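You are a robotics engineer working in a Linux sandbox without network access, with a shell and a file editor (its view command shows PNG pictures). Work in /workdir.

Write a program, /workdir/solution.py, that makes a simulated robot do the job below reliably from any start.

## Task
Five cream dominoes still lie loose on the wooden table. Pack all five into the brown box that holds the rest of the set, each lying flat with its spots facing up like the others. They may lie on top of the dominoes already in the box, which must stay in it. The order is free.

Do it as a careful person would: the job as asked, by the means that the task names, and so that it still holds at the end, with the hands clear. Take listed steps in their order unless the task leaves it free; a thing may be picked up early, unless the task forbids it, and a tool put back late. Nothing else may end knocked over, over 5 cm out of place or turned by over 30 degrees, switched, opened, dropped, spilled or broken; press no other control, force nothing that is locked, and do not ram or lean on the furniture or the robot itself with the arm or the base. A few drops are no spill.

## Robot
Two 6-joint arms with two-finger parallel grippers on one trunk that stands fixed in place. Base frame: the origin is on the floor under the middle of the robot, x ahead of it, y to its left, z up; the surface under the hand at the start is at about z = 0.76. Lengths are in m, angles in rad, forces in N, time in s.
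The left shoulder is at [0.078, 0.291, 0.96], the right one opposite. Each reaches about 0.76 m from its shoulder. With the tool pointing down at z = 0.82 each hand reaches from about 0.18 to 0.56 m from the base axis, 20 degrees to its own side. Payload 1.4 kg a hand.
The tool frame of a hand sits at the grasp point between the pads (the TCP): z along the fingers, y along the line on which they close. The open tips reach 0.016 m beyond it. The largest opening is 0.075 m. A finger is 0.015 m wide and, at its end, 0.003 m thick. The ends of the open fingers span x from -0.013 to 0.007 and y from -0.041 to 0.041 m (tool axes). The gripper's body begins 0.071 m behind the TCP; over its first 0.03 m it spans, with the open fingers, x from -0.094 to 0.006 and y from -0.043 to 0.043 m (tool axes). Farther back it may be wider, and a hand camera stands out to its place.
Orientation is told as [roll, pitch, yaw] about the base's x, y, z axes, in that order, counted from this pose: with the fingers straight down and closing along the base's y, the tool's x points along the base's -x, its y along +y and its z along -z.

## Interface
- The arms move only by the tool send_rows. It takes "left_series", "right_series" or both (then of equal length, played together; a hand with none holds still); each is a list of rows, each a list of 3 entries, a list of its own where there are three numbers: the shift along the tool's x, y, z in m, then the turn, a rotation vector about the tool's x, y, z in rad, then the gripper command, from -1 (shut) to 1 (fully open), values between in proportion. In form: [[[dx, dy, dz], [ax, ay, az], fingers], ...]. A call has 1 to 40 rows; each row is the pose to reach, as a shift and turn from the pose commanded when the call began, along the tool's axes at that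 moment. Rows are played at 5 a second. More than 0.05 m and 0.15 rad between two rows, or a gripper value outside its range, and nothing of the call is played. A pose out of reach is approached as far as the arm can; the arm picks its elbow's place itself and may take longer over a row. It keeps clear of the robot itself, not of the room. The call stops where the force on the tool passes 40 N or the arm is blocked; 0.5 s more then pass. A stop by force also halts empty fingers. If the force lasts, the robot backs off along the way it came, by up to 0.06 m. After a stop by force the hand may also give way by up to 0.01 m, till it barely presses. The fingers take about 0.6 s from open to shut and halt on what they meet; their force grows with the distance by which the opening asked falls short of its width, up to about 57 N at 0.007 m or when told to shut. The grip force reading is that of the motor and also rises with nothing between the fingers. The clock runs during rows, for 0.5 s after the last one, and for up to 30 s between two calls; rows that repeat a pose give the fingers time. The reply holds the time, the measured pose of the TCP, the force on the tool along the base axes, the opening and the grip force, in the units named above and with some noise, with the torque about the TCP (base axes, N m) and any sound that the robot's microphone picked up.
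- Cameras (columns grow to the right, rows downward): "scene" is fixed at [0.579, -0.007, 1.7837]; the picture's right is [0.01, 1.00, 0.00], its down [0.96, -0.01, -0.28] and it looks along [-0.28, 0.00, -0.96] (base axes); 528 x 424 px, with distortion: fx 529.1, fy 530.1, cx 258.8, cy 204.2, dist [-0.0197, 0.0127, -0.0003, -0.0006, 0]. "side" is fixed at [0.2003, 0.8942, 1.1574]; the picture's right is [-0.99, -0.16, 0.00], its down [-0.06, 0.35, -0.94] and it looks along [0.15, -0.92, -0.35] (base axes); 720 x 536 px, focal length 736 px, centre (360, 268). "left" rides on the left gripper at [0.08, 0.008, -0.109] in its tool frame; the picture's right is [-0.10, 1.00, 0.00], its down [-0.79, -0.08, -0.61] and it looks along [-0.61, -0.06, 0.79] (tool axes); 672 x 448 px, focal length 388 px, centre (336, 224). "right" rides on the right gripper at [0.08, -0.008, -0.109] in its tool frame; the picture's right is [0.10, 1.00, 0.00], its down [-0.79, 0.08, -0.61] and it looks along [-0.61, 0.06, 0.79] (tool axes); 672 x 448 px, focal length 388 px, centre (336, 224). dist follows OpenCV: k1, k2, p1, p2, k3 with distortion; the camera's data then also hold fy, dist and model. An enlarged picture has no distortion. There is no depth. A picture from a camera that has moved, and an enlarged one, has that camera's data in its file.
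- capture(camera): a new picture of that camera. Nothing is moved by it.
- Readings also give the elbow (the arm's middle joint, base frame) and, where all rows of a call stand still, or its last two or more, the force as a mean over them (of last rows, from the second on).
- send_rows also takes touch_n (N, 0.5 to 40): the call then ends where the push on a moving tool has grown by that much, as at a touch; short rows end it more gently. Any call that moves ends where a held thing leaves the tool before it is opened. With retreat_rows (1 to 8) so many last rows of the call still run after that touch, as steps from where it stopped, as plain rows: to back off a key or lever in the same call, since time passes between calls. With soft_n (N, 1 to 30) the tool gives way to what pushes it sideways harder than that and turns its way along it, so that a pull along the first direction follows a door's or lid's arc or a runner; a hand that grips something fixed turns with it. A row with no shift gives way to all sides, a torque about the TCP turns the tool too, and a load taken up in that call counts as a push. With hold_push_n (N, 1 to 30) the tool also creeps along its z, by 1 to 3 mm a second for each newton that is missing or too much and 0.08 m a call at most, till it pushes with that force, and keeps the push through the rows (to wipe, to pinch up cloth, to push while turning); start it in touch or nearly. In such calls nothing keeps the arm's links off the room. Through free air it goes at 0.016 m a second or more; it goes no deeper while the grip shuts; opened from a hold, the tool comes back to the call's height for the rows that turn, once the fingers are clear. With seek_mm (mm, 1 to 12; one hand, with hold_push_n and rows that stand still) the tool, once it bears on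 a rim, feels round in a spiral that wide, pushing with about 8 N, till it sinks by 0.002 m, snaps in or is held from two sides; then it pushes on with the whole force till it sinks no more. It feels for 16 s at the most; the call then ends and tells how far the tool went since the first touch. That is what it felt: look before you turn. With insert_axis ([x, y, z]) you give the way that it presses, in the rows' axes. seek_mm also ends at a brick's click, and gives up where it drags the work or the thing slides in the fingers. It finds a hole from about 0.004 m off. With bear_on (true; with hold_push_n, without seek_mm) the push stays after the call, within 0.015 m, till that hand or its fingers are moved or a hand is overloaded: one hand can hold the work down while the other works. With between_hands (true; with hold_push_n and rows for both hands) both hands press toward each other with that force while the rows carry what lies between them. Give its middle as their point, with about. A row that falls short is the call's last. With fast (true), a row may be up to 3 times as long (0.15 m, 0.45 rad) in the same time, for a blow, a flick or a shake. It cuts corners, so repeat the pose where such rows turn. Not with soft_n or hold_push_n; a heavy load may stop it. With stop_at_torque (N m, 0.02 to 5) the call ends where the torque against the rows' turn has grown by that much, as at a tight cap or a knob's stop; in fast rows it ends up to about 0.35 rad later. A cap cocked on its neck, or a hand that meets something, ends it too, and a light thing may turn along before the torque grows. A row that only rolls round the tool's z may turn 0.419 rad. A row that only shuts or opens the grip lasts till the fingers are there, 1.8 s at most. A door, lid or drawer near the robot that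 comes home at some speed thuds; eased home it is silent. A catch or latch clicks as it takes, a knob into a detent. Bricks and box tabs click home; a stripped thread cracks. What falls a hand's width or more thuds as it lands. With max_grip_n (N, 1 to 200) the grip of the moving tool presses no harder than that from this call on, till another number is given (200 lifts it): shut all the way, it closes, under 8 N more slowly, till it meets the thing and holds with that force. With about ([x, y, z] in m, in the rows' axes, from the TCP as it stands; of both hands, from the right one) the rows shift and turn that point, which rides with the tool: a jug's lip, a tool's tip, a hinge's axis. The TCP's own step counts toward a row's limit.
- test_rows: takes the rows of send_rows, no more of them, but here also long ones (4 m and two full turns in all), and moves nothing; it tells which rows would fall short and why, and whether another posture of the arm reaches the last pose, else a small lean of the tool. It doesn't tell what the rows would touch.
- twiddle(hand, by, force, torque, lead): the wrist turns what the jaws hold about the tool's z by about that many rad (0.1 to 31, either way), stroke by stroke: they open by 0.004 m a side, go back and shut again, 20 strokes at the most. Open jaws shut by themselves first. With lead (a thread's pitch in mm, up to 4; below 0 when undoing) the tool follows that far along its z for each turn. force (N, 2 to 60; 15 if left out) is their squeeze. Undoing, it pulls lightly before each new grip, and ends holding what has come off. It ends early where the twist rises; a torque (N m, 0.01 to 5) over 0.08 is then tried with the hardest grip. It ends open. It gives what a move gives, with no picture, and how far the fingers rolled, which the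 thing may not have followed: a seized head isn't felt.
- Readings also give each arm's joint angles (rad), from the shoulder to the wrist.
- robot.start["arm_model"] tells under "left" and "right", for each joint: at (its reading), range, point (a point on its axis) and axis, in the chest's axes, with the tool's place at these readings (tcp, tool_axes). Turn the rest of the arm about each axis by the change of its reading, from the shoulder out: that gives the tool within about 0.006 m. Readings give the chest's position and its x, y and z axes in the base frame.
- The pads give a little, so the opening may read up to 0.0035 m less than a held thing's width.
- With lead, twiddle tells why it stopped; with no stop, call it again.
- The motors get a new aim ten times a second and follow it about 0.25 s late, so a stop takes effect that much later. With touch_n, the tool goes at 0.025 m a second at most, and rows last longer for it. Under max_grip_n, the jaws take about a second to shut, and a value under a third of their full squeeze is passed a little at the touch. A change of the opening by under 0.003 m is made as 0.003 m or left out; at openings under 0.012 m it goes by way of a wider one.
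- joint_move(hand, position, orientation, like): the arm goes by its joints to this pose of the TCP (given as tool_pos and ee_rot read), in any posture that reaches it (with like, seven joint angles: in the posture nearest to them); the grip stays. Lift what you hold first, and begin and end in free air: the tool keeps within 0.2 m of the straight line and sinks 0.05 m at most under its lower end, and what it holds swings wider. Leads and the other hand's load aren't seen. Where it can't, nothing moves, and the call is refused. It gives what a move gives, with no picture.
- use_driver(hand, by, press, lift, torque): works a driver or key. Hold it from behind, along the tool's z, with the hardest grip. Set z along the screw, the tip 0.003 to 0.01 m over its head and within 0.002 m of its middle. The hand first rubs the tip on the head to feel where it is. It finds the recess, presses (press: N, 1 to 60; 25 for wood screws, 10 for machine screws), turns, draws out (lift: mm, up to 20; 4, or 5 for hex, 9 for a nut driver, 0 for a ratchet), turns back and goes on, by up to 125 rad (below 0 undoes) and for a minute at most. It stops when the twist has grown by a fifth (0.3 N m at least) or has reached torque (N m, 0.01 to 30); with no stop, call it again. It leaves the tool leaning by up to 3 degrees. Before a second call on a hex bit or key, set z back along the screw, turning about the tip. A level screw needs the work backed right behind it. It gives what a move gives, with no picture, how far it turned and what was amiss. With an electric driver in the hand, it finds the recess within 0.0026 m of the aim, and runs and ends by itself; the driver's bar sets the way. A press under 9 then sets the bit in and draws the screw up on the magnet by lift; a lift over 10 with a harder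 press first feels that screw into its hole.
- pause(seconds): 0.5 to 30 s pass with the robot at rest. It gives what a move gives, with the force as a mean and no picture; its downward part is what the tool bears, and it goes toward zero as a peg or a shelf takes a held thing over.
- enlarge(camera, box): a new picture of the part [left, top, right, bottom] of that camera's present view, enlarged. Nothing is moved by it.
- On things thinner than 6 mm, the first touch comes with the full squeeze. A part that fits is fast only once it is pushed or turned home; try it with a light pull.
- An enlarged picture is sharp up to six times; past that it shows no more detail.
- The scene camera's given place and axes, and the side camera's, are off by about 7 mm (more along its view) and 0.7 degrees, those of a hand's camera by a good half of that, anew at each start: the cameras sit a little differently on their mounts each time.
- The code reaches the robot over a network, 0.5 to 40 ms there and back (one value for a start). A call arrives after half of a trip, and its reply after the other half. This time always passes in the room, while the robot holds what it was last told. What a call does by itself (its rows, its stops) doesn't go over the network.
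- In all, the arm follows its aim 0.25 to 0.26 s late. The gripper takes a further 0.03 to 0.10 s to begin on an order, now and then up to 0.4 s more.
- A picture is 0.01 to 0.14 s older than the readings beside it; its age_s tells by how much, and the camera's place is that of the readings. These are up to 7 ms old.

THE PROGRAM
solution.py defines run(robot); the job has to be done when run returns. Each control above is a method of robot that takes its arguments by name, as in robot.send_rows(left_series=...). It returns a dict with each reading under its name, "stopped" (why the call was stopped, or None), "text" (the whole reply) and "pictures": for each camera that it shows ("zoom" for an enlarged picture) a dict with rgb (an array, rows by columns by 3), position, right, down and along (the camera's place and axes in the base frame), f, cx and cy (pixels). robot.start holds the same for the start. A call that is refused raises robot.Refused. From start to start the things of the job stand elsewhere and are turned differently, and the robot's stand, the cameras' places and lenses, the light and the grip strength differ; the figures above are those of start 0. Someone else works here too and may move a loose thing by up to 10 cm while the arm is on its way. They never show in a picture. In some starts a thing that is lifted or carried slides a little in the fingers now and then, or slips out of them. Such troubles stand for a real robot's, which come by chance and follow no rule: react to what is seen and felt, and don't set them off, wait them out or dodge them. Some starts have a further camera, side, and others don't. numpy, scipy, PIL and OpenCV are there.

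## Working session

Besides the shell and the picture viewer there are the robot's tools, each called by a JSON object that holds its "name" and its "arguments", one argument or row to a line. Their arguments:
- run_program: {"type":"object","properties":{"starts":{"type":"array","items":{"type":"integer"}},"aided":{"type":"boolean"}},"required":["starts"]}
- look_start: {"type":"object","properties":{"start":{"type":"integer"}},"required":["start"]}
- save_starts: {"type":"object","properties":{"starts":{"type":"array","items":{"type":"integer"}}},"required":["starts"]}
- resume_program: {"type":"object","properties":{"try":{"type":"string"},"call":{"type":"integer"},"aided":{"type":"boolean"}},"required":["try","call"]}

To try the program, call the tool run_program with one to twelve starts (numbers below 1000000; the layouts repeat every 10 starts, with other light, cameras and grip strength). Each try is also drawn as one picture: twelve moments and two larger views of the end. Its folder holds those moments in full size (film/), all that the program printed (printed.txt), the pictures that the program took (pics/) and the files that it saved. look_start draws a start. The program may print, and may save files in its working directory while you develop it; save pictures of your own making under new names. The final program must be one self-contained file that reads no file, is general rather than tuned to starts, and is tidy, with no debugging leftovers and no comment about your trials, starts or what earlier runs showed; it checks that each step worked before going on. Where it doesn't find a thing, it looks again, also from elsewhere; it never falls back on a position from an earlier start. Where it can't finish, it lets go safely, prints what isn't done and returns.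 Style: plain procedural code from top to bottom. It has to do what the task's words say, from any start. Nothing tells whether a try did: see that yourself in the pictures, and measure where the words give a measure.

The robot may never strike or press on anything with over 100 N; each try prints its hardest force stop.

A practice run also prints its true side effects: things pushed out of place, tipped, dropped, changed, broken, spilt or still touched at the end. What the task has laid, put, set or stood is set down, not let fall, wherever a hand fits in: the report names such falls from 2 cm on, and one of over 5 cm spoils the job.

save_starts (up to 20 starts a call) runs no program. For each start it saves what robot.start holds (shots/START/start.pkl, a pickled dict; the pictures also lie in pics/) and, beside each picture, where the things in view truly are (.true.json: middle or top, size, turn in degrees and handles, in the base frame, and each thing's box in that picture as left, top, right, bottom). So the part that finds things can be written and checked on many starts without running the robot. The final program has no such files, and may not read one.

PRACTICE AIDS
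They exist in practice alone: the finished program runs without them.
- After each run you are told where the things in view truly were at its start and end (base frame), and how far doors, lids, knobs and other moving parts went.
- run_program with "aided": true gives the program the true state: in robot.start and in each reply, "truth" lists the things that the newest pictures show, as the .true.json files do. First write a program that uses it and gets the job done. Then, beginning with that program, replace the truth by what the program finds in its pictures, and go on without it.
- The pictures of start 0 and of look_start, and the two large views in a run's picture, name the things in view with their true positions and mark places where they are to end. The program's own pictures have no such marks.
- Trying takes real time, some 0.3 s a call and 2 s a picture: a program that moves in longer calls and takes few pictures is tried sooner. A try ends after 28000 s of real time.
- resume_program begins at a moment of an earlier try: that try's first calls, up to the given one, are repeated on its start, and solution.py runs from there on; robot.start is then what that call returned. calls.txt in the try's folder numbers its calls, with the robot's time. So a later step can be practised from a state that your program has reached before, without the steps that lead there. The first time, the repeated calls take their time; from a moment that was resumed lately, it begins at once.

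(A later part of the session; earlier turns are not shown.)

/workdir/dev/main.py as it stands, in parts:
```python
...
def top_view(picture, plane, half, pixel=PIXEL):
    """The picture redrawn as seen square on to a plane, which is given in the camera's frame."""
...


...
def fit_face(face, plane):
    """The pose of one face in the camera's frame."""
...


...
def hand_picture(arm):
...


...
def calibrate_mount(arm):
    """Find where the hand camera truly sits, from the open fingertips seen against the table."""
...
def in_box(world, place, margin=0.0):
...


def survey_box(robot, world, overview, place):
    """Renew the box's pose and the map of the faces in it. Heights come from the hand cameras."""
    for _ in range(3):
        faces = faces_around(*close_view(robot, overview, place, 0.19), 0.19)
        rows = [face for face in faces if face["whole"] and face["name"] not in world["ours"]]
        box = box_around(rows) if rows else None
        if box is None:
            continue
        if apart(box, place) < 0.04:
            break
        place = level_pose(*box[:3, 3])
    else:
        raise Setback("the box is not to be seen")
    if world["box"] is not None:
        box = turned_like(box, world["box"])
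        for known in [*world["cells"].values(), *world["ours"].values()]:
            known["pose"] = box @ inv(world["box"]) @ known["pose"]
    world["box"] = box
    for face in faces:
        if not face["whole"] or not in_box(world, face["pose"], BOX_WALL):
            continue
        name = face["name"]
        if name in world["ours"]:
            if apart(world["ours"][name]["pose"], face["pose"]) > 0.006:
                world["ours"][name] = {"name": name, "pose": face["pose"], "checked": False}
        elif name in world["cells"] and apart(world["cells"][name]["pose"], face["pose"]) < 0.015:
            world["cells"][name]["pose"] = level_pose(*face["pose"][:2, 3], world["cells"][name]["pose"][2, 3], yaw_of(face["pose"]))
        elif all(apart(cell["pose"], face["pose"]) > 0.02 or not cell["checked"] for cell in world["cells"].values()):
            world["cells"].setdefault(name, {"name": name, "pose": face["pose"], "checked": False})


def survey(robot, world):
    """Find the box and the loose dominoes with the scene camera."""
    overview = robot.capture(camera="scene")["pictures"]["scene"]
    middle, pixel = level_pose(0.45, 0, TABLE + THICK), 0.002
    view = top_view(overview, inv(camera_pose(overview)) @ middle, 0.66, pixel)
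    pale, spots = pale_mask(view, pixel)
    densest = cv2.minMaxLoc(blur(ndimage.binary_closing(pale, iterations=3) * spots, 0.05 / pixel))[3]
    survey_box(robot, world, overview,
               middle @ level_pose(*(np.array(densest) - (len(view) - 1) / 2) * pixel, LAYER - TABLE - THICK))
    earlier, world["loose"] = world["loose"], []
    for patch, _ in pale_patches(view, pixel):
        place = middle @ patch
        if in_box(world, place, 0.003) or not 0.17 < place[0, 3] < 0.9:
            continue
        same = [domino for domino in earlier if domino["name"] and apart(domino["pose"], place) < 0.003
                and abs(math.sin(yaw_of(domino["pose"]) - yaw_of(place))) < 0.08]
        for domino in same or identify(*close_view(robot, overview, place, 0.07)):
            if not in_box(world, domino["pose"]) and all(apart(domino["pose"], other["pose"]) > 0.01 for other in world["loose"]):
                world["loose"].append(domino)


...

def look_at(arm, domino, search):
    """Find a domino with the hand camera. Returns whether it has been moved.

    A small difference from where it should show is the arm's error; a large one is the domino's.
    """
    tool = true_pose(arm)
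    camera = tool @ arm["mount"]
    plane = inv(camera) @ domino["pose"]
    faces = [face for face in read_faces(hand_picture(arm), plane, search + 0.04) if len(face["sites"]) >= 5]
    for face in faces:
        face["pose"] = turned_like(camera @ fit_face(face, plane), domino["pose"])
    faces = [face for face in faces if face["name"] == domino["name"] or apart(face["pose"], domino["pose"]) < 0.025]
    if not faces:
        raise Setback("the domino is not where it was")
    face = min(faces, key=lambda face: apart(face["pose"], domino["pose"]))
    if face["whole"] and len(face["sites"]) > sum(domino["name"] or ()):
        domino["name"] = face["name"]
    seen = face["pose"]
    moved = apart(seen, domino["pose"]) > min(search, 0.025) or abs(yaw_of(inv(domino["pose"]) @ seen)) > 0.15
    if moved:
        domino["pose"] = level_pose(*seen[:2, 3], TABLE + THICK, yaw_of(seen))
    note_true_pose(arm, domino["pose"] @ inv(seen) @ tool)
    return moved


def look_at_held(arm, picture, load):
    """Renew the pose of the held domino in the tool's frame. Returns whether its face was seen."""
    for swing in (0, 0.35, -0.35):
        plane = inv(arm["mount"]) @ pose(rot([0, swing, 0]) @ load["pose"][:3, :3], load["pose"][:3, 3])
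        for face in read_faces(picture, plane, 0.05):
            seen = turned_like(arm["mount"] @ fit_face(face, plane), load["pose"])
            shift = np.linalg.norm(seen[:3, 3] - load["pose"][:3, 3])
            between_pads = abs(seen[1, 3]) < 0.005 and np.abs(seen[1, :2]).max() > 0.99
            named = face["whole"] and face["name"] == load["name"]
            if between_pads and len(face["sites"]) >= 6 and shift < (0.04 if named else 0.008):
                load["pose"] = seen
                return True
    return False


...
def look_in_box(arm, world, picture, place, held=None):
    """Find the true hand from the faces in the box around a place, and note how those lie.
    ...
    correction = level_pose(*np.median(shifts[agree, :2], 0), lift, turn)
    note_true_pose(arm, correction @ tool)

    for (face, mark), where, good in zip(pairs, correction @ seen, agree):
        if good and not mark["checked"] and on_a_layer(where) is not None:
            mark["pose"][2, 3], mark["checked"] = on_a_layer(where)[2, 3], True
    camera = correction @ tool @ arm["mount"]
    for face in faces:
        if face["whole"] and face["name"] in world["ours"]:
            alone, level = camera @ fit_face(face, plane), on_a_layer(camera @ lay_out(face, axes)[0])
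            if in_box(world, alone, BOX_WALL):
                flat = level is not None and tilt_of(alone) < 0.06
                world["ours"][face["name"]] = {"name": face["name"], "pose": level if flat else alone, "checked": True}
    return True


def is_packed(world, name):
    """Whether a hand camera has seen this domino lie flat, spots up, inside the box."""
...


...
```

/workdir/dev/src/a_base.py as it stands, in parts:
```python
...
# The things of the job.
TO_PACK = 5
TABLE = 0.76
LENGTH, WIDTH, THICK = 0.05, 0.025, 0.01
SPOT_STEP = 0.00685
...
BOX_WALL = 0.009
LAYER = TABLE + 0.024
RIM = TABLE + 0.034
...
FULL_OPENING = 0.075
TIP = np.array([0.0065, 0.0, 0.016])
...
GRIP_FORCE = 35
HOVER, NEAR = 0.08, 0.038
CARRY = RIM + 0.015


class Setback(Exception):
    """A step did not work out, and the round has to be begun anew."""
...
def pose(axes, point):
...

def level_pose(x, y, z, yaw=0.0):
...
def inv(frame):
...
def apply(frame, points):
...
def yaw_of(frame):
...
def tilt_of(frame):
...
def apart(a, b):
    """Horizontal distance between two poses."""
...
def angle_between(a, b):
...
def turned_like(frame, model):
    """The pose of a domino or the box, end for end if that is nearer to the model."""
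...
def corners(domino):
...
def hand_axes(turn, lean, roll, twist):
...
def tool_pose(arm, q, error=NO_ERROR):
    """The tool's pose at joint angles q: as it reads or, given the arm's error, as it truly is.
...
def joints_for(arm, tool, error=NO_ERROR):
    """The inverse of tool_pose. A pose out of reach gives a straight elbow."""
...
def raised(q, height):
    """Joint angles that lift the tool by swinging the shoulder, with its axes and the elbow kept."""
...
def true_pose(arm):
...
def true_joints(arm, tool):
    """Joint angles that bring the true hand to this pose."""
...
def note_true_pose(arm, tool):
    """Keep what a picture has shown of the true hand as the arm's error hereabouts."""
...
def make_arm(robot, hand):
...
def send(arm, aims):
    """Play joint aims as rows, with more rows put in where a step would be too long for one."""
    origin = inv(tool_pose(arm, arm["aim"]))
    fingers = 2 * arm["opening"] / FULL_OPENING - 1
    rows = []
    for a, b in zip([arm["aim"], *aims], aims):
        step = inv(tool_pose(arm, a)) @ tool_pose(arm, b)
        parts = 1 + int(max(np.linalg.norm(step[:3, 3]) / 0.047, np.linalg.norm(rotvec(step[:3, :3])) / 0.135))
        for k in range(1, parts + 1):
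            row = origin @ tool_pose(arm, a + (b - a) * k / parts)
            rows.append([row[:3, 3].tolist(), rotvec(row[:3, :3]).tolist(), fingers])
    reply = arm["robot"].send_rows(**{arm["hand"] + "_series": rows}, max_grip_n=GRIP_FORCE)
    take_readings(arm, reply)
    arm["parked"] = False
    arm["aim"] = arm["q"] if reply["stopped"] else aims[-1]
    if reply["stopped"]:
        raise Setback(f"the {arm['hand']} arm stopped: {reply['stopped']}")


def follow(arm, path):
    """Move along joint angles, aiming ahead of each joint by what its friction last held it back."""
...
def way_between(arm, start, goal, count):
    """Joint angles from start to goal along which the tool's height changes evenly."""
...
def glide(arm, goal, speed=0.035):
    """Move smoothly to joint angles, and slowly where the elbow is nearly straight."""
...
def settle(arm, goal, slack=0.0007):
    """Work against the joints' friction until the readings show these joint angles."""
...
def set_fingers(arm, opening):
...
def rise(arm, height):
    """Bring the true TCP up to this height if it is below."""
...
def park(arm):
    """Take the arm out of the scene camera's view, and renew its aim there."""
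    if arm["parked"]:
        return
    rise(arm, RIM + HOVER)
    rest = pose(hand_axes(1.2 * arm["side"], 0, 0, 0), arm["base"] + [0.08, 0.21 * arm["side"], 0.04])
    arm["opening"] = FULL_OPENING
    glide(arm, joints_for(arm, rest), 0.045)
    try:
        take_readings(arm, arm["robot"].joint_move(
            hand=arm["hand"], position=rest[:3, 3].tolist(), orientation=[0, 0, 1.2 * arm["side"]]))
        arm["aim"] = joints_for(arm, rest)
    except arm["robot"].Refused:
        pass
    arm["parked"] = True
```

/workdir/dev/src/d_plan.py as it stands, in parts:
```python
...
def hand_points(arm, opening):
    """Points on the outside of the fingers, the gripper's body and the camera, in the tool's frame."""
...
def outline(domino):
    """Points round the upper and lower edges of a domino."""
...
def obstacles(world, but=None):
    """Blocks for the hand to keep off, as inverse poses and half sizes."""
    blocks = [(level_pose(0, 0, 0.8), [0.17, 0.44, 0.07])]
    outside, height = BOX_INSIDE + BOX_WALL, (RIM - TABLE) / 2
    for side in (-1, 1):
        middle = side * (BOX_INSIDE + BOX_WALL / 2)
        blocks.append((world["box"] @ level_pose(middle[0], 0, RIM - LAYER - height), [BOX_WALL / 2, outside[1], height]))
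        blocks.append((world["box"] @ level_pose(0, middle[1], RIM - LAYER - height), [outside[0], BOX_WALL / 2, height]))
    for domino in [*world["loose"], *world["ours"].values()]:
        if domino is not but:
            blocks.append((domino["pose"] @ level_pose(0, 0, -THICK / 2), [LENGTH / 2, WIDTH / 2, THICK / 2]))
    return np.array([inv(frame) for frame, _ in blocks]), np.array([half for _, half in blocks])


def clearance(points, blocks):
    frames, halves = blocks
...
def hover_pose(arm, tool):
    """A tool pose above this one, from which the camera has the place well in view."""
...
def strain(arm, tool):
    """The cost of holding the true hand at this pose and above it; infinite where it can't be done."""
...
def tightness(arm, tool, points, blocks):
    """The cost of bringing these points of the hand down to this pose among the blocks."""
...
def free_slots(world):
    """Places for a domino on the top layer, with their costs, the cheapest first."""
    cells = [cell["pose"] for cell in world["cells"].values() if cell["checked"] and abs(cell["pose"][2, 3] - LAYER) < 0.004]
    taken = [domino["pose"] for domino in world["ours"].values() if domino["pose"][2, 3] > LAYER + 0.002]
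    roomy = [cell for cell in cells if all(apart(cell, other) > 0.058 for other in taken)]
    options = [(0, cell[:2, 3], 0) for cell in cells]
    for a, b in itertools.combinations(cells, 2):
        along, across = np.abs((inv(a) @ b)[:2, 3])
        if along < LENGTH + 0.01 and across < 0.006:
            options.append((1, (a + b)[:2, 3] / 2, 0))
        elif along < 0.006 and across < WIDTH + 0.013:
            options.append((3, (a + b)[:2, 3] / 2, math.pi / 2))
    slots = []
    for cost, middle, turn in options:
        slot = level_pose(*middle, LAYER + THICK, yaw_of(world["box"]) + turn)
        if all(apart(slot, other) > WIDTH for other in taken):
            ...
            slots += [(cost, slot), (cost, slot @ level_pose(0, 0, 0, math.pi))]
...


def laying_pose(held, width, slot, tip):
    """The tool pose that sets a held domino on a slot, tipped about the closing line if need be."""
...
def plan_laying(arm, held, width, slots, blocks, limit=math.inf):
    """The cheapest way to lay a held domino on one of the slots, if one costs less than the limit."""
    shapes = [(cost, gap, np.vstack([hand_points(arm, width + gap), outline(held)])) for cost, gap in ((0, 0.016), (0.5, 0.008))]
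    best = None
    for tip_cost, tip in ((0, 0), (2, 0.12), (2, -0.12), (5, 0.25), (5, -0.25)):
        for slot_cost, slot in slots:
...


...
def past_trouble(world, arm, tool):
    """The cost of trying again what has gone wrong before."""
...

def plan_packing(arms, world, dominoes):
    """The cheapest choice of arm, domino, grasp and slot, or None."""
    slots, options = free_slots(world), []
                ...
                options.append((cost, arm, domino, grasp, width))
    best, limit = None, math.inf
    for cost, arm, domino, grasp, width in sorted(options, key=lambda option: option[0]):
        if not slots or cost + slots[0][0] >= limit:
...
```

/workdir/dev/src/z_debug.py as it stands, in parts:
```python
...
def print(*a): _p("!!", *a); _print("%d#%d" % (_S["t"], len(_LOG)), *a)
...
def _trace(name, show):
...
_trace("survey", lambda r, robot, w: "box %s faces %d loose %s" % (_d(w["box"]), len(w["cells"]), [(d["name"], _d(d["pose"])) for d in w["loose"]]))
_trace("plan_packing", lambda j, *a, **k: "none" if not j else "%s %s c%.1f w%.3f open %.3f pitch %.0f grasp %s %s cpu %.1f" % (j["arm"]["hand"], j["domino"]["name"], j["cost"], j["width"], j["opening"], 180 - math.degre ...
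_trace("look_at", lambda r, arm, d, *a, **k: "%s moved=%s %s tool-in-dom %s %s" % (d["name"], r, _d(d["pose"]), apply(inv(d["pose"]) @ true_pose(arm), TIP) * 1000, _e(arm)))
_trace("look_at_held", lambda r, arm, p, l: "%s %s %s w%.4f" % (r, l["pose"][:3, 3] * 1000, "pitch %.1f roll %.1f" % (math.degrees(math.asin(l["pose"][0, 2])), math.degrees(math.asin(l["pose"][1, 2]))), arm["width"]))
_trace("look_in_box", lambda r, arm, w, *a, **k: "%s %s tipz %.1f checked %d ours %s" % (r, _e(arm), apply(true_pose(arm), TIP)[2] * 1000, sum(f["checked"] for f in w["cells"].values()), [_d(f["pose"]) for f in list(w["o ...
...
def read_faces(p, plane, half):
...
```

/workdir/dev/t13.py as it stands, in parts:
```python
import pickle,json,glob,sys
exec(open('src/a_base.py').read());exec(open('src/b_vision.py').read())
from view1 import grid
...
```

```bash
cd /workdir/runs; for r in 008_start0 008_start2 008_start5 008_start8 009_start1 009_start7 009_start9 009_start10 009_start12 009_start6; do echo == $r; grep -E "look_at \(6, 3\)|plan_packing.*\(6, 3\)" $r/trace.txt | sed -E 's/moved=False \([^)]*\)//; s/grasp.*//' | uniq | head -9 | cut -c1-170; done
```

```text
== 008_start0
[194.1 #119] plan_packing left (6, 3) c1.1 w0.025 open 0.049 pitch 10 
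[202.5 #121] look_at (6, 3)  tool-in-dom [27.5  6.4 72.6] err [-10.1   1.2  -1.1] [ 0.7  1.8 -5.6] bend 0.75
[202.5 #121] plan_packing left (6, 3) c1.1 w0.025 open 0.049 pitch 10 
[205.2 #123] look_at (6, 3)  tool-in-dom [ 9.3  2.8 18.1] err [-10.4   0.5  -0.5] [ 0.8  1.8 -5.6] bend 0.68
[211.9 #130] look_at (6, 3)  tool-in-dom [ 7.9  1.7 -7.3] err [-10.9  -0.7  -0.3] [ 0.9  1.8 -5.7] bend 0.70
[217.7 #137] look_at (6, 3)  tool-in-dom [ 6.4  0.3 -8.7] err [-10.6  -0.1  -0.7] [ 0.7  1.9 -5.6] bend 0.70
== 008_start2
[207.7 #140] plan_packing left (6, 3) c3.5 w0.050 open 0.074 pitch 20 
[216.2 #142] look_at (6, 3)  tool-in-dom [  2.8 -21.7  65.9] err [ -5.7   5.1 -11.9] [ 6.4  1.4 -1.2] bend 0.83
[216.2 #142] plan_packing left (6, 3) c3.5 w0.050 open 0.074 pitch 20 
[218.8 #144] look_at (6, 3)  tool-in-dom [  1.6 -11.1  18. ] err [ -6.6   5.7 -11.4] [ 6.3  1.3 -1.2] bend 0.81
[220.5 #146] look_at (6, 3)  tool-in-dom [ 0.  -4.7 -8.5] err [ -6.8   5.4 -11.2] [ 6.3  1.2 -1.1] bend 0.79
== 008_start5
[266.5 #175] plan_packing left (6, 3) c3.5 w0.025 open 0.049 pitch 25 
[275.3 #177] look_at (6, 3)  tool-in-dom [-12.4  13.5  78.3] err [  0.5 -14.7   1.8] [-2.7 -1.2  1.1] bend 0.57
[275.3 #177] plan_packing left (6, 3) c3.3 w0.025 open 0.049 pitch 25 
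[278.1 #179] look_at (6, 3)  tool-in-dom [-7.1  3.3 17. ] err [  0.8 -14.2   2. ] [-2.6 -1.2  1.1] bend 0.65
[284.6 #186] look_at (6, 3)  tool-in-dom [-5.2 -0.8 -9.5] err [  0.  -15.7   2.2] [-2.7 -1.3  0.9] bend 0.65
[290.4 #193] look_at (6, 3)  tool-in-dom [-5.1 -0.8 -7.7] err [ -0.4 -15.7   2. ] [-2.7 -1.2  1. ] bend 0.64
== 008_start8
[139.1 #91] plan_packing right (6, 3) c2.4 w0.025 open 0.049 pitch 20 
[147.8 #93] look_at (6, 3)  tool-in-dom [16.2 13.6 74.5] err [  8.4 -15.4   1.1] [-1.5  0.8  1.6] bend 0.71
[147.8 #93] plan_packing right (6, 3) c2.4 w0.025 open 0.049 pitch 20 
[150.5 #95] look_at (6, 3)  tool-in-dom [ 9.5  1.3 18.8] err [  8.3 -15.7   1.6] [-1.5  0.9  1.7] bend 0.72
[152.3 #97] look_at (6, 3)  tool-in-dom [ 6.   0.1 -7.7] err [  8.2 -15.7   1.4] [-1.8  0.8  1.6] bend 0.72
== 009_start1
[242.9 #153] plan_packing left (6, 3) c6.5 w0.025 open 0.049 pitch 35 
[253.5 #156] look_at (6, 3)  tool-in-dom [-82.5   7.1  68.8] err [-10.3   7.6  -4. ] [-0.8 -1.1 -0.9] bend 1.06
[253.5 #156] plan_packing left (6, 3) c6.7 w0.025 open 0.049 pitch 35 
[256.7 #158] look_at (6, 3)  tool-in-dom [-20.6   1.6  31.6] err [-10.8   7.2  -2.5] [-0.3 -1.4 -1. ] bend 0.55
[272.0 #169] plan_packing right (6, 3) c9.5 w0.025 open 0.049 pitch 40 
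[292.8 #179] plan_packing right (6, 3) c10.7 w0.050 open 0.074 pitch 40 
[303.7 #182] look_at (6, 3)  tool-in-dom [-15.2 -91.2  68.8] err [-12.   -2.   -5.5] [ 2.4 -0.9 -4.1] bend 1.03
[303.7 #182] plan_packing right (6, 3) c10.6 w0.050 open 0.074 pitch 40 
[307.4 #184] look_at (6, 3)  tool-in-dom [-4.1 -9.1 29.5] err [-12.6  -2.3  -6.3] [ 2.6 -1.1 -4.1] bend 0.62
== 009_start7
[211.1 #140] plan_packing left (6, 3) c3.7 w0.025 open 0.049 pitch 25 
[220.0 #142] look_at (6, 3)  tool-in-dom [55.8 10.2 69.4] err [-6.3 14.3 -5.9] [3.7 0.2 4.3] bend 0.97
[220.0 #142] plan_packing left (6, 3) c3.7 w0.025 open 0.049 pitch 25 
[225.6 #147] look_at (6, 3)  tool-in-dom [11.   3.2 28.3] err [-6.8 14.4 -7.6] [3.9 0.2 4.2] bend 0.73
[228.4 #150] look_at (6, 3)  tool-in-dom [ 3.9 -0.5 -5.8] err [-6.8 14.1 -5.6] [3.7 0.2 4.3] bend 0.71
[233.5 #156] look_at (6, 3)  tool-in-dom [ 5.7  0.6 -9.6] err [-7.3 14.3 -6.8] [4.  0.2 4.2] bend 0.73
[237.5 #161] look_at (6, 3)  tool-in-dom [ 4.1  1.  -8.9] err [-7.2 14.  -7. ] [3.9 0.2 4.3] bend 0.74
== 009_start9
[197.4 #140] plan_packing right (6, 3) c1.2 w0.025 open 0.049 pitch 0 
[205.1 #142] look_at (6, 3)  tool-in-dom [-11.7 -19.5  70.1] err [-0.4 -1.9 -2.8] [ 3.9 -1.2 -2. ] bend 0.90
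[205.1 #142] plan_packing right (6, 3) c1.2 w0.025 open 0.049 pitch 0 
[212.2 #149] look_at (6, 3)  tool-in-dom [-7.6 -5.3 30.6] err [-0.6 -0.8 -3. ] [ 4.  -1.3 -1.9] bend 0.90
[218.7 #156] look_at (6, 3)  tool-in-dom [-5.8 -0.2 -8. ] err [-1.1 -0.3 -3.8] [ 3.9 -1.1 -1.8] bend 0.90
== 009_start10
[157.0 #96] plan_packing left (6, 3) c1.4 w0.025 open 0.049 pitch 10 
[164.6 #98] look_at (6, 3)  tool-in-dom [-37.6  -3.5  75.3] err [-12.6   1.8  -0.8] [ 0.3  2.1 -3.5] bend 0.83
[164.6 #98] plan_packing left (6, 3) c1.4 w0.025 open 0.049 pitch 10 
[167.1 #100] look_at (6, 3)  tool-in-dom [-11.2  -1.4  30.6] err [-12.3   2.   -0.7] [ 0.3  2.2 -3.5] bend 0.67
[173.8 #107] look_at (6, 3)  tool-in-dom [-5.1 -0.1 -5.9] err [-12.5   2.1  -0.5] [ 0.4  2.2 -3.5] bend 0.67
[178.7 #113] look_at (6, 3)  tool-in-dom [-5.  -0.1 -9.1] err [-12.5   2.7  -0.9] [ 0.5  2.2 -3.5] bend 0.68
== 009_start12
[215.7 #148] plan_packing left (6, 3) c3.2 w0.050 open 0.074 pitch 20 
[223.7 #150] look_at (6, 3)  tool-in-dom [-3.7 45.8 65. ] err [-10.6  15.2 -11.3] [ 6.8  1.1 -0.5] bend 1.02
[223.7 #150] plan_packing left (6, 3) c3.2 w0.050 open 0.074 pitch 20 
[226.2 #152] look_at (6, 3)  tool-in-dom [-2.7 11.1 31.2] err [-11.7  15.3 -11.7] [ 7.1  1.1 -0.6] bend 0.84
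[231.8 #158] look_at (6, 3)  tool-in-dom [-0.9  5.1 -8. ] err [-12.6  14.4 -12.3] [ 6.9  1.1 -0.7] bend 0.84
== 009_start6
[195.6 #127] plan_packing right (6, 3) c2.8 w0.025 open 0.049 pitch 30 
[204.0 #129] look_at (6, 3)  tool-in-dom [66.1  4.9 67.5] err [ 7.4  1.2 -7.3] [3.1 0.1 3.4] bend 1.22
[204.0 #129] plan_packing right (6, 3) c2.8 w0.025 open 0.049 pitch 30 
[206.9 #131] look_at (6, 3)  tool-in-dom [10.7  1.2 30. ] err [ 6.2  3.5 -7.3] [2.9 0.1 3.5] bend 0.91
[265.0 #167] plan_packing right (6, 3) c6.4 w0.025 open 0.049 pitch 40 
[280.8 #174] plan_packing right (6, 3) c8.9 w0.025 open 0.049 pitch 30 
[289.1 #176] look_at (6, 3)  tool-in-dom [61.7  7.5 72.5] err [ 7.5  1.1 -7.2] [3.  0.1 3.3] bend 1.22
[289.1 #176] plan_packing right (6, 3) c8.9 w0.025 open 0.049 pitch 30 
[294.0 #180] look_at (6, 3)  tool-in-dom [13.1 -0.6 29.3] err [ 6.7  4.  -7.3] [ 2.9 -0.1  3.5] bend 0.91
```

```bash
cd /workdir/dev; cp -r src src_v1; python3 - <<'E'
import re
def sub(path,old,new):
    s=open(path).read();assert s.count(old)==1,(path,old,s.count(old));open(path,'w').write(s.replace(old,new))
A,C,D='src/a_base.py','src/c_survey.py','src/d_plan.py'
sub(A,'''    reply = arm["robot"].send_rows(**{arm["hand"] + "_series": rows}, max_grip_n=GRIP_FORCE)
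''','''    try:
        reply = arm["robot"].send_rows(**{arm["hand"] + "_series": rows}, max_grip_n=GRIP_FORCE)
    except arm["robot"].Refused as refusal:
        raise Setback(f"a move was refused: {refusal}") from None
''')
sub(A,'''CARRY = RIM + 0.015
''','''CARRY = RIM + 0.015
PRESS = 0.005
''')
sub(A,'''TO_PACK = 5
''','''TO_PACK = 5
ROUNDS = 18
''')
sub(A,'''    if arm["parked"]:
        return
    rise(arm, RIM + HOVER)
''','''    if arm["parked"]:
        return
    if arm["opening"] == 0:
        set_fingers(arm, arm["width"] + 0.01)
    rise(arm, RIM + HOVER)
''')
sub(A,'''"""Take the arm out of the scene camera's view, and renew its aim there."""''','''"""Let go, take the arm out of the scene camera's view and renew its aim there."""''')

sub(C,'''face["name"] not in world["ours"]]
        box''','''face["name"] not in world["names"]]
        box''')
sub(C,'''        if name in world["ours"]:
            if apart(world["ours"][name]["pose"], face["pose"]) > 0.006:
                world["ours"][name] = {"name": name, "pose": face["pose"], "checked": False}
''','''        if name in world["names"]:
            if name not in world["ours"] or apart(world["ours"][name]["pose"], face["pose"]) > 0.012:
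                world["ours"][name] = {"name": name, "pose": face["pose"] @ level_pose(0, 0, THICK), "checked": False}
''')
sub(C,'''            if not in_box(world, domino["pose"]) and all(apart(domino["pose"], other["pose"]) > 0.01 for other in world["loose"]):
                world["loose"].append(domino)
''','''            note_loose(world, domino)


def note_loose(world, domino):
    if not in_box(world, domino["pose"], BOX_WALL) and all(apart(domino["pose"], other["pose"]) > 0.01 for other in world["loose"]):
        world["loose"].append(domino)
        world["ours"].pop(domino["name"], None)
''')
s=open(C).read()
a,b=s.index('def look_at(arm'),s.index('def look_at_held')
s=s[:a]+'''def look_at(arm, domino, search):
    """Look at a domino with the hand camera, and tell whether it is "there", "moved", "gone" or "in glare".

    A small difference from where it should show is the arm's error; a large one is the domino's.
    """
    tool, picture, known = true_pose(arm), hand_picture(arm), domino["pose"]
    camera = tool @ arm["mount"]
    plane = inv(camera) @ known
    faces = [face for face in read_faces(picture, plane, search + 0.04) if len(face["sites"]) >= 5]
    for face in faces:
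        face["pose"] = turned_like(camera @ fit_face(face, plane), known)
    faces = [face for face in faces if face["name"] == domino["name"] or apart(face["pose"], known) < 0.025]
    if not faces:
        return "in glare" if np.median(top_view(picture, plane, WIDTH / 3).min(2)) > 190 else "gone"
    face = min(faces, key=lambda face: apart(face["pose"], known))
    if face["whole"] and len(face["sites"]) > sum(domino["name"] or ()):
        domino["name"] = face["name"]
    seen = face["pose"]
    change = inv(known) @ seen
    moved = apart(seen, known) > min(search, 0.025) or abs(yaw_of(change)) > 0.15 or tilt_of(change) > 0.15
    if moved:
        on_table = tilt_of(seen) < 0.15 and seen[2, 3] < TABLE + 1.8 * THICK
        domino["pose"] = level_pose(*seen[:2, 3], TABLE + THICK, yaw_of(seen)) if on_table else seen
    note_true_pose(arm, domino["pose"] @ inv(seen) @ tool)
    return "moved" if moved else "there"


'''+s[b:]
open(C,'w').write(s)
sub(C,'''        if face["whole"] and face["name"] in world["ours"]:
            alone''','''        if face["whole"] and face["name"] in world["names"]:
            alone''')

sub(D,'''            blocks.append((domino["pose"] @ level_pose(0, 0, -THICK / 2), [LENGTH / 2, WIDTH / 2, THICK / 2]))
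''','''            blocks.append((domino["pose"] @ level_pose(0, 0, -THICK / 2), [LENGTH / 2, WIDTH / 2, THICK / 2]))
    if but is not None and in_box(world, but["pose"], BOX_WALL):
        blocks += [(cell["pose"] @ level_pose(0, 0, -THICK), [LENGTH / 2, WIDTH / 2, THICK / 2])
                   for cell in world["cells"].values() if apart(cell["pose"], but["pose"]) < 0.07]
''')
sub(D,'''    taken = [domino["pose"] for domino in world["ours"].values() if domino["pose"][2, 3] > LAYER + 0.002]
''','''    taken = [domino["pose"] for domino in world["ours"].values() if domino["pose"][2, 3] > LAYER + 0.002]
''')
open(D,'a').write('''

def fingertip_presses(arm, domino):
    """Tool poses that put the shut fingertips on a domino's face."""
    turn = math.atan2(*(domino["pose"][:2, 3] - arm["base"][:2])[::-1])
    ends = np.array(list(itertools.product((-TIP[0], TIP[0]), (-0.003, 0.003), [TIP[2]])))
    for lean, twist, along in itertools.product((0, 0.3, 0.5, 0.65, 0.8), (0, -1.57, 1.57), (0, -0.013, 0.013)):
        axes = hand_axes(turn, lean, 0, twist)
        touch = np.r_[(ends @ axes.T)[:, :2].mean(0), (ends @ axes.T)[:, 2].min()]
        yield lean ** 2 + 40 * abs(along), pose(axes, apply(domino["pose"], [along, 0, 0]) - touch)


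def plan_sliding(arms, world, domino, limit):
    """The cheapest way to slide a domino to where it can be taken, if one costs less than the limit."""
    blocks, presses, best = obstacles(world, domino), [], None
    for arm in arms:
        for cost, tool in fingertip_presses(arm, domino):
            cost += strain(arm, tool) + past_trouble(world, arm, tool)
            if cost < limit:
                presses.append((cost + tightness(arm, tool, hand_points(arm, 0), blocks), arm, tool))
    presses = sorted((press for press in presses if press[0] < limit), key=lambda press: press[0])
    start_room = clearance(outline(domino["pose"]), blocks)
    for distance, heading in itertools.product((0.03, 0.06, 0.09), np.radians(np.arange(0, 360, 30))):
        shifts = [level_pose(way * math.cos(heading), way * math.sin(heading), 0) for way in np.arange(0.015, distance + 0.001, 0.015)]
        goal = shifts[-1] @ domino["pose"]
        room = clearance(np.vstack([outline(shift @ domino["pose"]) for shift in shifts]), blocks)
        if room < min(0.012, 0.9 * start_room + 0.001) or goal[0, 3] < 0.28 or abs(goal[1, 3]) > 0.42:
            continue
        for cost, arm, tool in presses:
            cost += 10 * distance + max(tightness(arm, shift @ tool, hand_points(arm, 0), blocks) for shift in shifts)
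            if cost < limit and strain(arm, shifts[-1] @ tool) < math.inf:
                moved = {**domino, "pose": goal}
                others = [moved if other is domino else other for other in world["loose"]]
                job = plan_packing(arms, {**world, "loose": others}, [moved], limit - cost)
                if job:
                    limit = cost + job["cost"]
                    best = {"cost": limit, "arm": arm, "domino": domino, "grasp": inv(domino["pose"]) @ tool, "shift": shifts[-1]}
                break
    return best
''')
sub(D,'''def plan_packing(arms, world, dominoes):
    """The cheapest choice of arm, domino, grasp and slot, or None."""''','''def plan_packing(arms, world, dominoes, limit=math.inf):
    """The cheapest choice of arm, domino, grasp and slot, if one costs less than the limit."""''')
sub(D,'''    best, limit = None, math.inf
''','''    best = None
''')
E
cat > src/e_job.py <<'E'


# ---------------------------------------------------------------- looking around

def visit_viewpoints(arm, place):
    """Take the hand camera to one view of a place after another."""
    offset = place[:2, 3] - arm["base"][:2]
    turn, lean = math.atan2(offset[1], offset[0]), np.clip(3 * (np.linalg.norm(offset) - 0.52), 0, 0.4)
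    outward = np.array([math.cos(turn), math.sin(turn), 0])
    for short, twist in ((0.07, 0), (0.06, 1.2), (0.06, -1.2), (0.13, 0.5), (0.03, -0.5)):
        axes = hand_axes(turn, lean, 0, twist)
        view = pose(axes, place[:3, 3] - axes @ [-short, 0, 0.11])
        view[2, 3] = max(view[2, 3], RIM + HOVER)
        view[:3, 3] += outward * max(0.25 - apart(view, level_pose(*arm["base"])), 0)
        while joints_for(arm, view)[2] < 0.6:
            view[:3, 3] -= 0.01 * outward
        rise(arm, RIM + HOVER - 0.01)
        glide(arm, joints_for(arm, view))
        yield


def view_box(arm, world, place, enough):
    """Look at a place in the box from one viewpoint after another, until enough says so."""
    for _ in visit_viewpoints(arm, place):
        if look_in_box(arm, world, hand_picture(arm), place) and enough():
            return


def inspect_box(arms, world):
    """Learn the heights of the faces in the box, and how the dominoes lie that have been added."""
    def mapped(share):
        return np.mean([cell["checked"] for cell in world["cells"].values()]) >= share

    for arm, share in zip(arms, (0.5, 0.85)):
        if not arm["errors"] or not mapped(0.5):
            view_box(arm, world, world["box"], lambda: mapped(share))
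            park(arm)
    for name in list(world["ours"]):
        place = world["ours"][name]["pose"]
        for arm in sorted(arms, key=lambda arm: apart(level_pose(*arm["base"]), place)):
            if not world["ours"][name]["checked"]:
                view_box(arm, world, place, lambda: world["ours"][name]["checked"])
                park(arm)


def search_table(arms, world):
    """Look with the hand cameras for dominoes that the scene camera does not show."""
    for arm in arms:
        for x, y in ((0.3, 0.42), (0.55, 0.42), (0.6, 0.12), (0.3, 0.12)):
            place = level_pose(x, y * arm["side"], TABLE + THICK)
            next(visit_viewpoints(arm, place))
            camera = true_pose(arm) @ arm["mount"]
            for face in read_faces(hand_picture(arm), inv(camera) @ place, 0.18):
                if face["whole"] and face["name"] not in [*world["cells"], *(domino["name"] for domino in world["loose"])]:
                    note_loose(world, {"name": face["name"], "pose": camera @ face["pose"]})
        view_box(arm, world, world["box"], lambda: len(world["ours"]) + len(world["loose"]) >= TO_PACK)
        park(arm)


def find_domino(arm, world, domino):
    """Get a clear look at a domino, from here or else from other viewpoints."""
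    for _ in itertools.chain([None], visit_viewpoints(arm, domino["pose"])):
        if look_at(arm, domino, 0.11) in ("there", "moved") and domino["name"]:
            return
    world["blanks"].append(domino["pose"])
    raise Setback("no domino shows there")


# ---------------------------------------------------------------- the steps of a round

def steer(arm, target, height, look, slack):
    """Bring the true hand to a height above a pose, by moving and looking in turn.

    target gives that pose, which a look may change; slack is how far off the hand may stay.
    """
    for attempt in range(5):
        goal = raised(true_joints(arm, target()), height)
        glide(arm, goal, 0.012)
        settle(arm, goal, 0.6 * slack)
        look()
        wanted = tool_pose(arm, raised(true_joints(arm, target()), height))
        allowed = slack * (1 + 0.3 * attempt)
        if (abs(wanted[2, 3] - arm["read"][2, 3]) < allowed and apart(wanted, arm["read"]) < 2 * allowed
                and angle_between(wanted, arm["read"]) < 22 * allowed):
            return
    raise Setback("the hand does not get to where it should")


def hover_over_domino(world, job, plan_anew):
    """Go above the job's domino, and return the job that suits what the hand sees there."""
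    arm, domino = job["arm"], job["domino"]
    for attempt in range(5):
        tool = domino["pose"] @ job["grasp"]
        goal = true_joints(arm, hover_pose(arm, tool))
        there = tool_pose(arm, goal)
        if attempt and apart(there, arm["read"]) < 0.03 and angle_between(there, arm["read"]) < 0.2:
            return job
        world["trying"] = (arm["hand"], tool)
        glide(arm, goal)
        if attempt:
            look_at(arm, domino, 0.11)
        else:
            find_domino(arm, world, domino)
        job = plan_anew()
        if job is None:
            raise Setback("this hand cannot get at the domino")
    raise Setback("no grasp settles")


def close_in(job, height, slack):
    """Steer the hand to a height above the job's grasp. In glare the last clear look has to do."""
    arm, domino = job["arm"], job["domino"]

    def look():
        sight = look_at(arm, domino, 0.015)
        if sight in ("moved", "gone"):
            raise Setback(f"the domino has {sight}")

    steer(arm, lambda: domino["pose"] @ job["grasp"], height, look, slack)


def slide_one(world, job):
    """Slide a domino along the table under the shut fingertips."""
    arm, domino = job["arm"], job["domino"]
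    job = hover_over_domino(world, job, lambda: plan_sliding([arm], world, domino, math.inf))
    close_in(job, NEAR / 2, 0.003)
    set_fingers(arm, 0)
    tool = domino["pose"] @ job["grasp"]
    start, end = (raised(true_joints(arm, place), -PRESS) for place in (tool, job["shift"] @ tool))
    follow(arm, np.vstack([way_between(arm, arm["q"], start, 8), [start], way_between(arm, start, end, 20),
                           way_between(arm, end, raised(end, NEAR), 6)]))
    if look_at(arm, domino, 0.11) == "there":
        raise Setback("the domino has not come along")


def take(job):
    """Close in on the domino and grip it. Returns it with its pose in the tool's frame."""
    arm, domino = job["arm"], job["domino"]
    arm["opening"] = min(job["opening"], FULL_OPENING)
    close_in(job, NEAR, 0.003)
    close_in(job, 0, 0.0012)
    load = {"name": domino["name"], "pose": inv(true_pose(arm)) @ domino["pose"], "width": job["width"]}
    load["pose"][1, 3] = 0
    set_fingers(arm, 0)
    check_grip(arm, load)
    return load


def holds(arm, load):
    return -0.005 < arm["width"] - load["width"] < 0.003


def check_grip(arm, load):
    if not holds(arm, load):
        raise Setback("the domino is not between the fingers")


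def lowest_point(tool, load):
    return min(corners(tool @ load["pose"])[:, 2].min(), apply(tool, TIP)[2])


def lift(arm, load):
    """Raise the held domino until it clears the box's rim and all that it may meet on the way."""
    goal = raised(arm["q"], max(CARRY - lowest_point(true_pose(arm), load), 0.015))
    glide(arm, goal, 0.012)
    settle(arm, goal, 0.003)


def set_down(arm, load, goal, gap):
    """Lower the held domino to these joint angles, let it go and rise."""
    glide(arm, goal, 0.006)
    settle(arm, goal, 0.001)
    check_grip(arm, load)
    set_fingers(arm, load["width"] + gap)
    glide(arm, raised(arm["q"], 0.04), 0.01)
    set_fingers(arm, FULL_OPENING)


def lay(arm, world, load):
    """Carry the held domino to the box and set it down on the top layer. Returns where."""
    lift(arm, load)
    look_at_held(arm, hand_picture(arm), load)
    laying = None

    def target():
        return laying_pose(load["pose"], load["width"], laying["slot"], laying["tip"])

    def look():
        picture = hand_picture(arm)
        check_grip(arm, load)
        look_at_held(arm, picture, load)
        look_in_box(arm, world, picture, laying["slot"], load["name"])

    for _ in range(4):
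        laying = plan_laying(arm, load["pose"], load["width"], free_slots(world), obstacles(world))
        if laying is None:
            raise Setback("no place in the box suits this grip")
        goal = raised(true_joints(arm, target()), CARRY - LAYER)
        if apart(tool_pose(arm, goal), arm["read"]) < 0.015 and angle_between(tool_pose(arm, goal), arm["read"]) < 0.15:
            break
        glide(arm, goal, 0.03)
        look()
    steer(arm, target, 0.006, look, 0.002)
    set_down(arm, load, true_joints(arm, target()), laying["gap"])
    return laying["slot"]


def put_back(arm, load, tool, floor):
    """Set the held domino down where it was taken, with the tool as it was there."""
    lift(arm, load)
    goal = raised(true_joints(arm, tool), floor - lowest_point(tool, load))
    glide(arm, raised(goal, CARRY + THICK - floor), 0.03)
    set_down(arm, load, goal, 0.012)


def pack_one(world, job):
    arm, domino = job["arm"], job["domino"]
    load = take(hover_over_domino(world, job, lambda: plan_packing([arm], world, [domino])))
    name, tool = load["name"], true_pose(arm)
    floor = lowest_point(tool, load)
    world["names"].add(name)
    world["ours"].pop(name, None)
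    world["loose"] = [other for other in world["loose"] if other is not domino]
    try:
        slot = lay(arm, world, load)
    except Setback:
        if arm["opening"] == 0 and holds(arm, load):
            put_back(arm, load, tool, floor)
        raise
    world["ours"][name] = {"name": name, "pose": slot, "checked": False}
    look_in_box(arm, world, hand_picture(arm), slot)
    if not world["ours"][name]["checked"]:
        view_box(arm, world, slot, lambda: world["ours"][name]["checked"])
    if not is_packed(world, name):
        raise Setback("the domino does not show flat in the box")


def count_packed(world):
    return sum(is_packed(world, name) for name in world["ours"])


def unpacked(world):
    """The dominoes that lie loose, or askew in the box."""
    return ([domino for domino in world["loose"]
             if domino["name"] or all(apart(domino["pose"], blank) > 0.01 for blank in world["blanks"])]
            + [domino for name, domino in world["ours"].items() if domino["checked"] and not is_packed(world, name)])


def play_round(robot, arms, world):
    """Take stock, then pack one domino or bring one within reach. Returns whether there is more to try."""
    for arm in arms:
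        park(arm)
    survey(robot, world)
    inspect_box(arms, world)
    if count_packed(world) >= TO_PACK:
        return False
    if not unpacked(world):
        search_table(arms, world)
    packing, sliding = plan_packing(arms, world, unpacked(world)), None
    limit = packing["cost"] - 3 if packing else math.inf
    for domino in unpacked(world):
        if limit > 3 and not in_box(world, domino["pose"], BOX_WALL):
            sliding = plan_sliding(arms, world, domino, sliding["cost"] if sliding else limit) or sliding
    if sliding:
        slide_one(world, sliding)
    elif packing:
        pack_one(world, packing)
    return bool(sliding or packing)


def run(robot):
    arms = [make_arm(robot, hand) for hand in ("left", "right")]
    world = {"box": None, "cells": {}, "loose": [], "names": set(), "ours": {}, "blanks": [], "trouble": [], "trying": None}
    for arm in arms:
        try:
            calibrate_mount(arm)
            park(arm)
        except Setback as setback:
            print("Setback:", setback)
    for _ in range(ROUNDS):
        world["trying"] = None
        try:
            if not play_round(robot, arms, world):
                break
        except Setback as setback:
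            print("Setback:", setback)
            world["trouble"] += [world["trying"]] if world["trying"] else []
    for arm in arms:
        try:
            park(arm)
        except Setback as setback:
            print("Setback:", setback)
    packed = count_packed(world)
    print("All five dominoes are packed." if packed >= TO_PACK else f"Not done: only {packed} of {TO_PACK} dominoes are seen packed.")
E
python3 - <<'E'
p='/workdir/dev/src/z_debug.py';s=open(p).read()
s=s.replace('''_trace("look_at", lambda''','''_trace("plan_sliding", lambda j, *a, **k: "none cpu %.1f" % _S["cpu"] if not j else "%s %s c%.1f lean %.0f q %s shift %s cpu %.1f" % (j["arm"]["hand"], j["domino"]["name"], j["cost"], 180 - math.degrees(tilt_of(j["grasp"])), np.degrees(true_joints(j["arm"], j["domino"]["pose"] @ j["grasp"])), j["shift"][:2, 3] * 1000, _S["cpu"]))
_trace("look_at", lambda''')
s=s.replace('''_trace("plan_packing", lambda j, *a, **k: "none" if not j else''','''_trace("plan_packing", lambda j, *a, **k: None if len(a) > 3 else "none" if not j else''')
s=s.replace('"%s moved=%s %s','"%s %s %s')
open(p,'w').write(s)
E
cat > src/z_exp.py <<'E'
_unp = unpacked
def unpacked(world): return [d for d in _unp(world) if d["pose"][0, 3] > 0.5 and d["name"] in (None, (6, 3))]
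TO_PACK = 1
E
cat > build.sh <<'E'
#!/bin/bash
cd /workdir/dev/src
cat [a-y]_*.py > ../main.py
if [ "$1" = final ]; then cp ../main.py /workdir/solution.py; else cat ../main.py z_debug.py $1 > /workdir/solution.py; fi
python3 -c "import ast;ast.parse(open('/workdir/solution.py').read())" && wc -l /workdir/solution.py
E
./build.sh z_exp.py
```

```text
1308 /workdir/solution.py
```

{"name": "run_program", "arguments": {
  "starts": [3,4,6,1]
}}

```text
start 3: the program ran to its end; ended at 49 s after 29 calls; force stops 0; side effects: none; picture: runs/010_start3/film.png
truly, at the start (base frame, m): double nine domino middle [0.383, -0.364, 0.765], turned 163.0 degrees; domino box top [0.404, -0.019, 0.764], turned -51.0 degrees; nine six domino middle [0.476, -0.345, 0.765], turned -17.0 degrees; six three domino middle [0.656, -0.008, 0.765], turned -8.0 degrees; eight three domino middle [0.374, 0.312, 0.765], turned 92.0 degrees; eight one domino middle [0.289, 0.297, 0.765], turned 8.0 degrees; double five domino middle [0.349, 0.075, 0.779], turned -51.0 degrees; five one domino middle [0.375, 0.097, 0.769], turned -51.0 degrees; double one domino middle [0.349, 0.076, 0.769], turned -51.0 degrees; seven blank domino middle [0.323, 0.054, 0.779], turned -51.0 degrees; four two domino middle [0.323, 0.054, 0.769], turned -51.0 degrees; four blank domino middle [0.383, 0.034, 0.779], turned -51.0 degrees; three blank domino middle [0.41, 0.055, 0.769], turned -51.0 degrees; five four domino middle [0.383, 0.033, 0.769], turned -51.0 degrees; seven six domino middle [0.296, 0.032, 0.779], turned -51.0 degrees; four three domino middle [0.356, 0.012, 0.779], turned -51.0 degrees
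truly, at the end (base frame, m): double nine domino middle [0.383, -0.364, 0.765], turned 163.0 degrees; domino box top [0.404, -0.019, 0.764], turned -51.0 degrees; nine six domino middle [0.476, -0.345, 0.765], turned -17.0 degrees; six three domino middle [0.656, -0.008, 0.765], turned -8.0 degrees; eight three domino middle [0.374, 0.312, 0.765], turned 92.0 degrees; eight one domino middle [0.289, 0.297, 0.765], turned 8.0 degrees
48#29 Not done: only 0 of 1 dominoes are seen packed.

start 4: the program ran to its end; ended at 99 s after 65 calls; force stops 0; side effects: none; picture: runs/010_start4/film.png
truly, at the start (base frame, m): double nine domino middle [0.417, -0.194, 0.765], turned -116.0 degrees; domino box top [0.415, 0.048, 0.764], turned 57.0 degrees; nine six domino middle [0.563, -0.281, 0.765], turned 25.0 degrees; six three domino middle [0.65, -0.131, 0.765], turned 174.0 degrees; eight three domino middle [0.453, 0.317, 0.765], turned 119.0 degrees; eight one domino middle [0.352, 0.371, 0.765], turned -113.0 degrees; double six domino middle [0.401, 0.121, 0.769], turned 57.0 degrees; nine one domino middle [0.43, 0.167, 0.769], turned 57.0 degrees; double three domino middle [0.43, 0.103, 0.779], turned 57.0 degrees; nine three domino middle [0.372, 0.076, 0.769], turned 57.0 degrees; five three domino middle [0.43, 0.102, 0.769], turned 57.0 degrees; eight four domino middle [0.401, 0.058, 0.779], turned 57.0 degrees; eight blank domino middle [0.459, 0.148, 0.769], turned 57.0 degrees; six five domino middle [0.458, 0.084, 0.779], turned 57.0 degrees; two one domino middle [0.401, 0.057, 0.769], turned 57.0 degrees; nine four domino middle [0.488, 0.13, 0.779], turned 57.0 degrees
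truly, at the end (base frame, m): double nine domino middle [0.417, -0.194, 0.765], turned -116.0 degrees; domino box top [0.415, 0.048, 0.764], turned 57.0 degrees; nine six domino middle [0.563, -0.281, 0.765], turned 25.0 degrees; six three domino middle [0.43, 0.101, 0.789], turned -123.0 degrees; eight three domino middle [0.453, 0.317, 0.765], turned 119.0 degrees; eight one domino middle [0.352, 0.371, 0.765], turned -113.0 degrees
97#65 All five dominoes are packed.

start 6: the program ran to its end; ended at 108 s after 75 calls; force stops 0; side effects: none; picture: runs/010_start6/film.png
truly, at the start (base frame, m): double nine domino middle [0.272, -0.285, 0.765], turned -104.0 degrees; domino box top [0.432, -0.024, 0.764], turned 73.0 degrees; nine six domino middle [0.438, -0.285, 0.765], turned 158.0 degrees; six three domino middle [0.598, -0.09, 0.765], turned 7.0 degrees; eight three domino middle [0.49, 0.248, 0.765], turned 10.0 degrees; eight one domino middle [0.269, 0.323, 0.765], turned 11.0 degrees; double five domino middle [0.385, -0.122, 0.779], turned 73.0 degrees; five one domino middle [0.351, -0.112, 0.769], turned 73.0 degrees; double one domino middle [0.384, -0.122, 0.769], turned 73.0 degrees; four blank domino middle [0.4, -0.071, 0.779], turned 73.0 degrees; seven blank domino middle [0.417, -0.132, 0.779], turned 73.0 degrees; three blank domino middle [0.367, -0.06, 0.769], turned 73.0 degrees; nine one domino middle [0.414, 0.094, 0.769], turned 73.0 degrees; five four domino middle [0.4, -0.07, 0.769], turned 73.0 degrees; four two domino middle [0.417, -0.132, 0.769], turned 73.0 degrees; four three domino middle [0.433, -0.081, 0.779], turned 73.0 degrees
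truly, at the end (base frame, m): double nine domino middle [0.272, -0.285, 0.765], turned -104.0 degrees; domino box top [0.432, -0.024, 0.764], turned 73.0 degrees; nine six domino middle [0.438, -0.285, 0.765], turned 158.0 degrees; six three domino middle [0.431, 0.033, 0.789], turned 73.0 degrees; eight three domino middle [0.49, 0.248, 0.765], turned 10.0 degrees; eight one domino middle [0.269, 0.323, 0.765], turned 11.0 degrees
107#75 All five dominoes are packed.

start 1: the program ran to its end; ended at 96 s after 62 calls; force stops 0; side effects: none; picture: runs/010_start1/film.png
truly, at the start (base frame, m): double nine domino middle [0.286, -0.291, 0.765], turned 75.0 degrees; domino box top [0.348, 0.048, 0.764], turned 41.0 degrees; nine six domino middle [0.413, -0.304, 0.765], turned 108.0 degrees; six three domino middle [0.6, -0.02, 0.765], turned 161.0 degrees; eight three domino middle [0.41, 0.404, 0.765], turned -59.0 degrees; eight one domino middle [0.331, 0.393, 0.765], turned 144.0 degrees; seven six domino middle [0.301, -0.061, 0.779], turned 41.0 degrees; nine two domino middle [0.3, -0.061, 0.769], turned 41.0 degrees; seven blank domino middle [0.278, -0.035, 0.779], turned 41.0 degrees; eight five domino middle [0.341, -0.026, 0.779], turned 41.0 degrees; four two domino middle [0.278, -0.036, 0.769], turned 41.0 degrees; double four domino middle [0.341, -0.026, 0.769], turned 41.0 degrees; four three domino middle [0.318, -0.001, 0.779], turned 41.0 degrees; double five domino middle [0.256, -0.011, 0.779], turned 41.0 degrees; eight two domino middle [0.318, -0.001, 0.769], turned 41.0 degrees; double one domino middle [0.255, -0.01, 0.769], turned 41.0 degrees
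truly, at the end (base frame, m): double nine domino middle [0.286, -0.291, 0.765], turned 75.0 degrees; domino box top [0.348, 0.048, 0.764], turned 41.0 degrees; nine six domino middle [0.413, -0.304, 0.765], turned 108.0 degrees; six three domino middle [0.441, 0.105, 0.789], turned -139.0 degrees; eight three domino middle [0.41, 0.404, 0.765], turned -59.0 degrees; eight one domino middle [0.331, 0.393, 0.765], turned 144.0 degrees
95#62 All five dominoes are packed.
```

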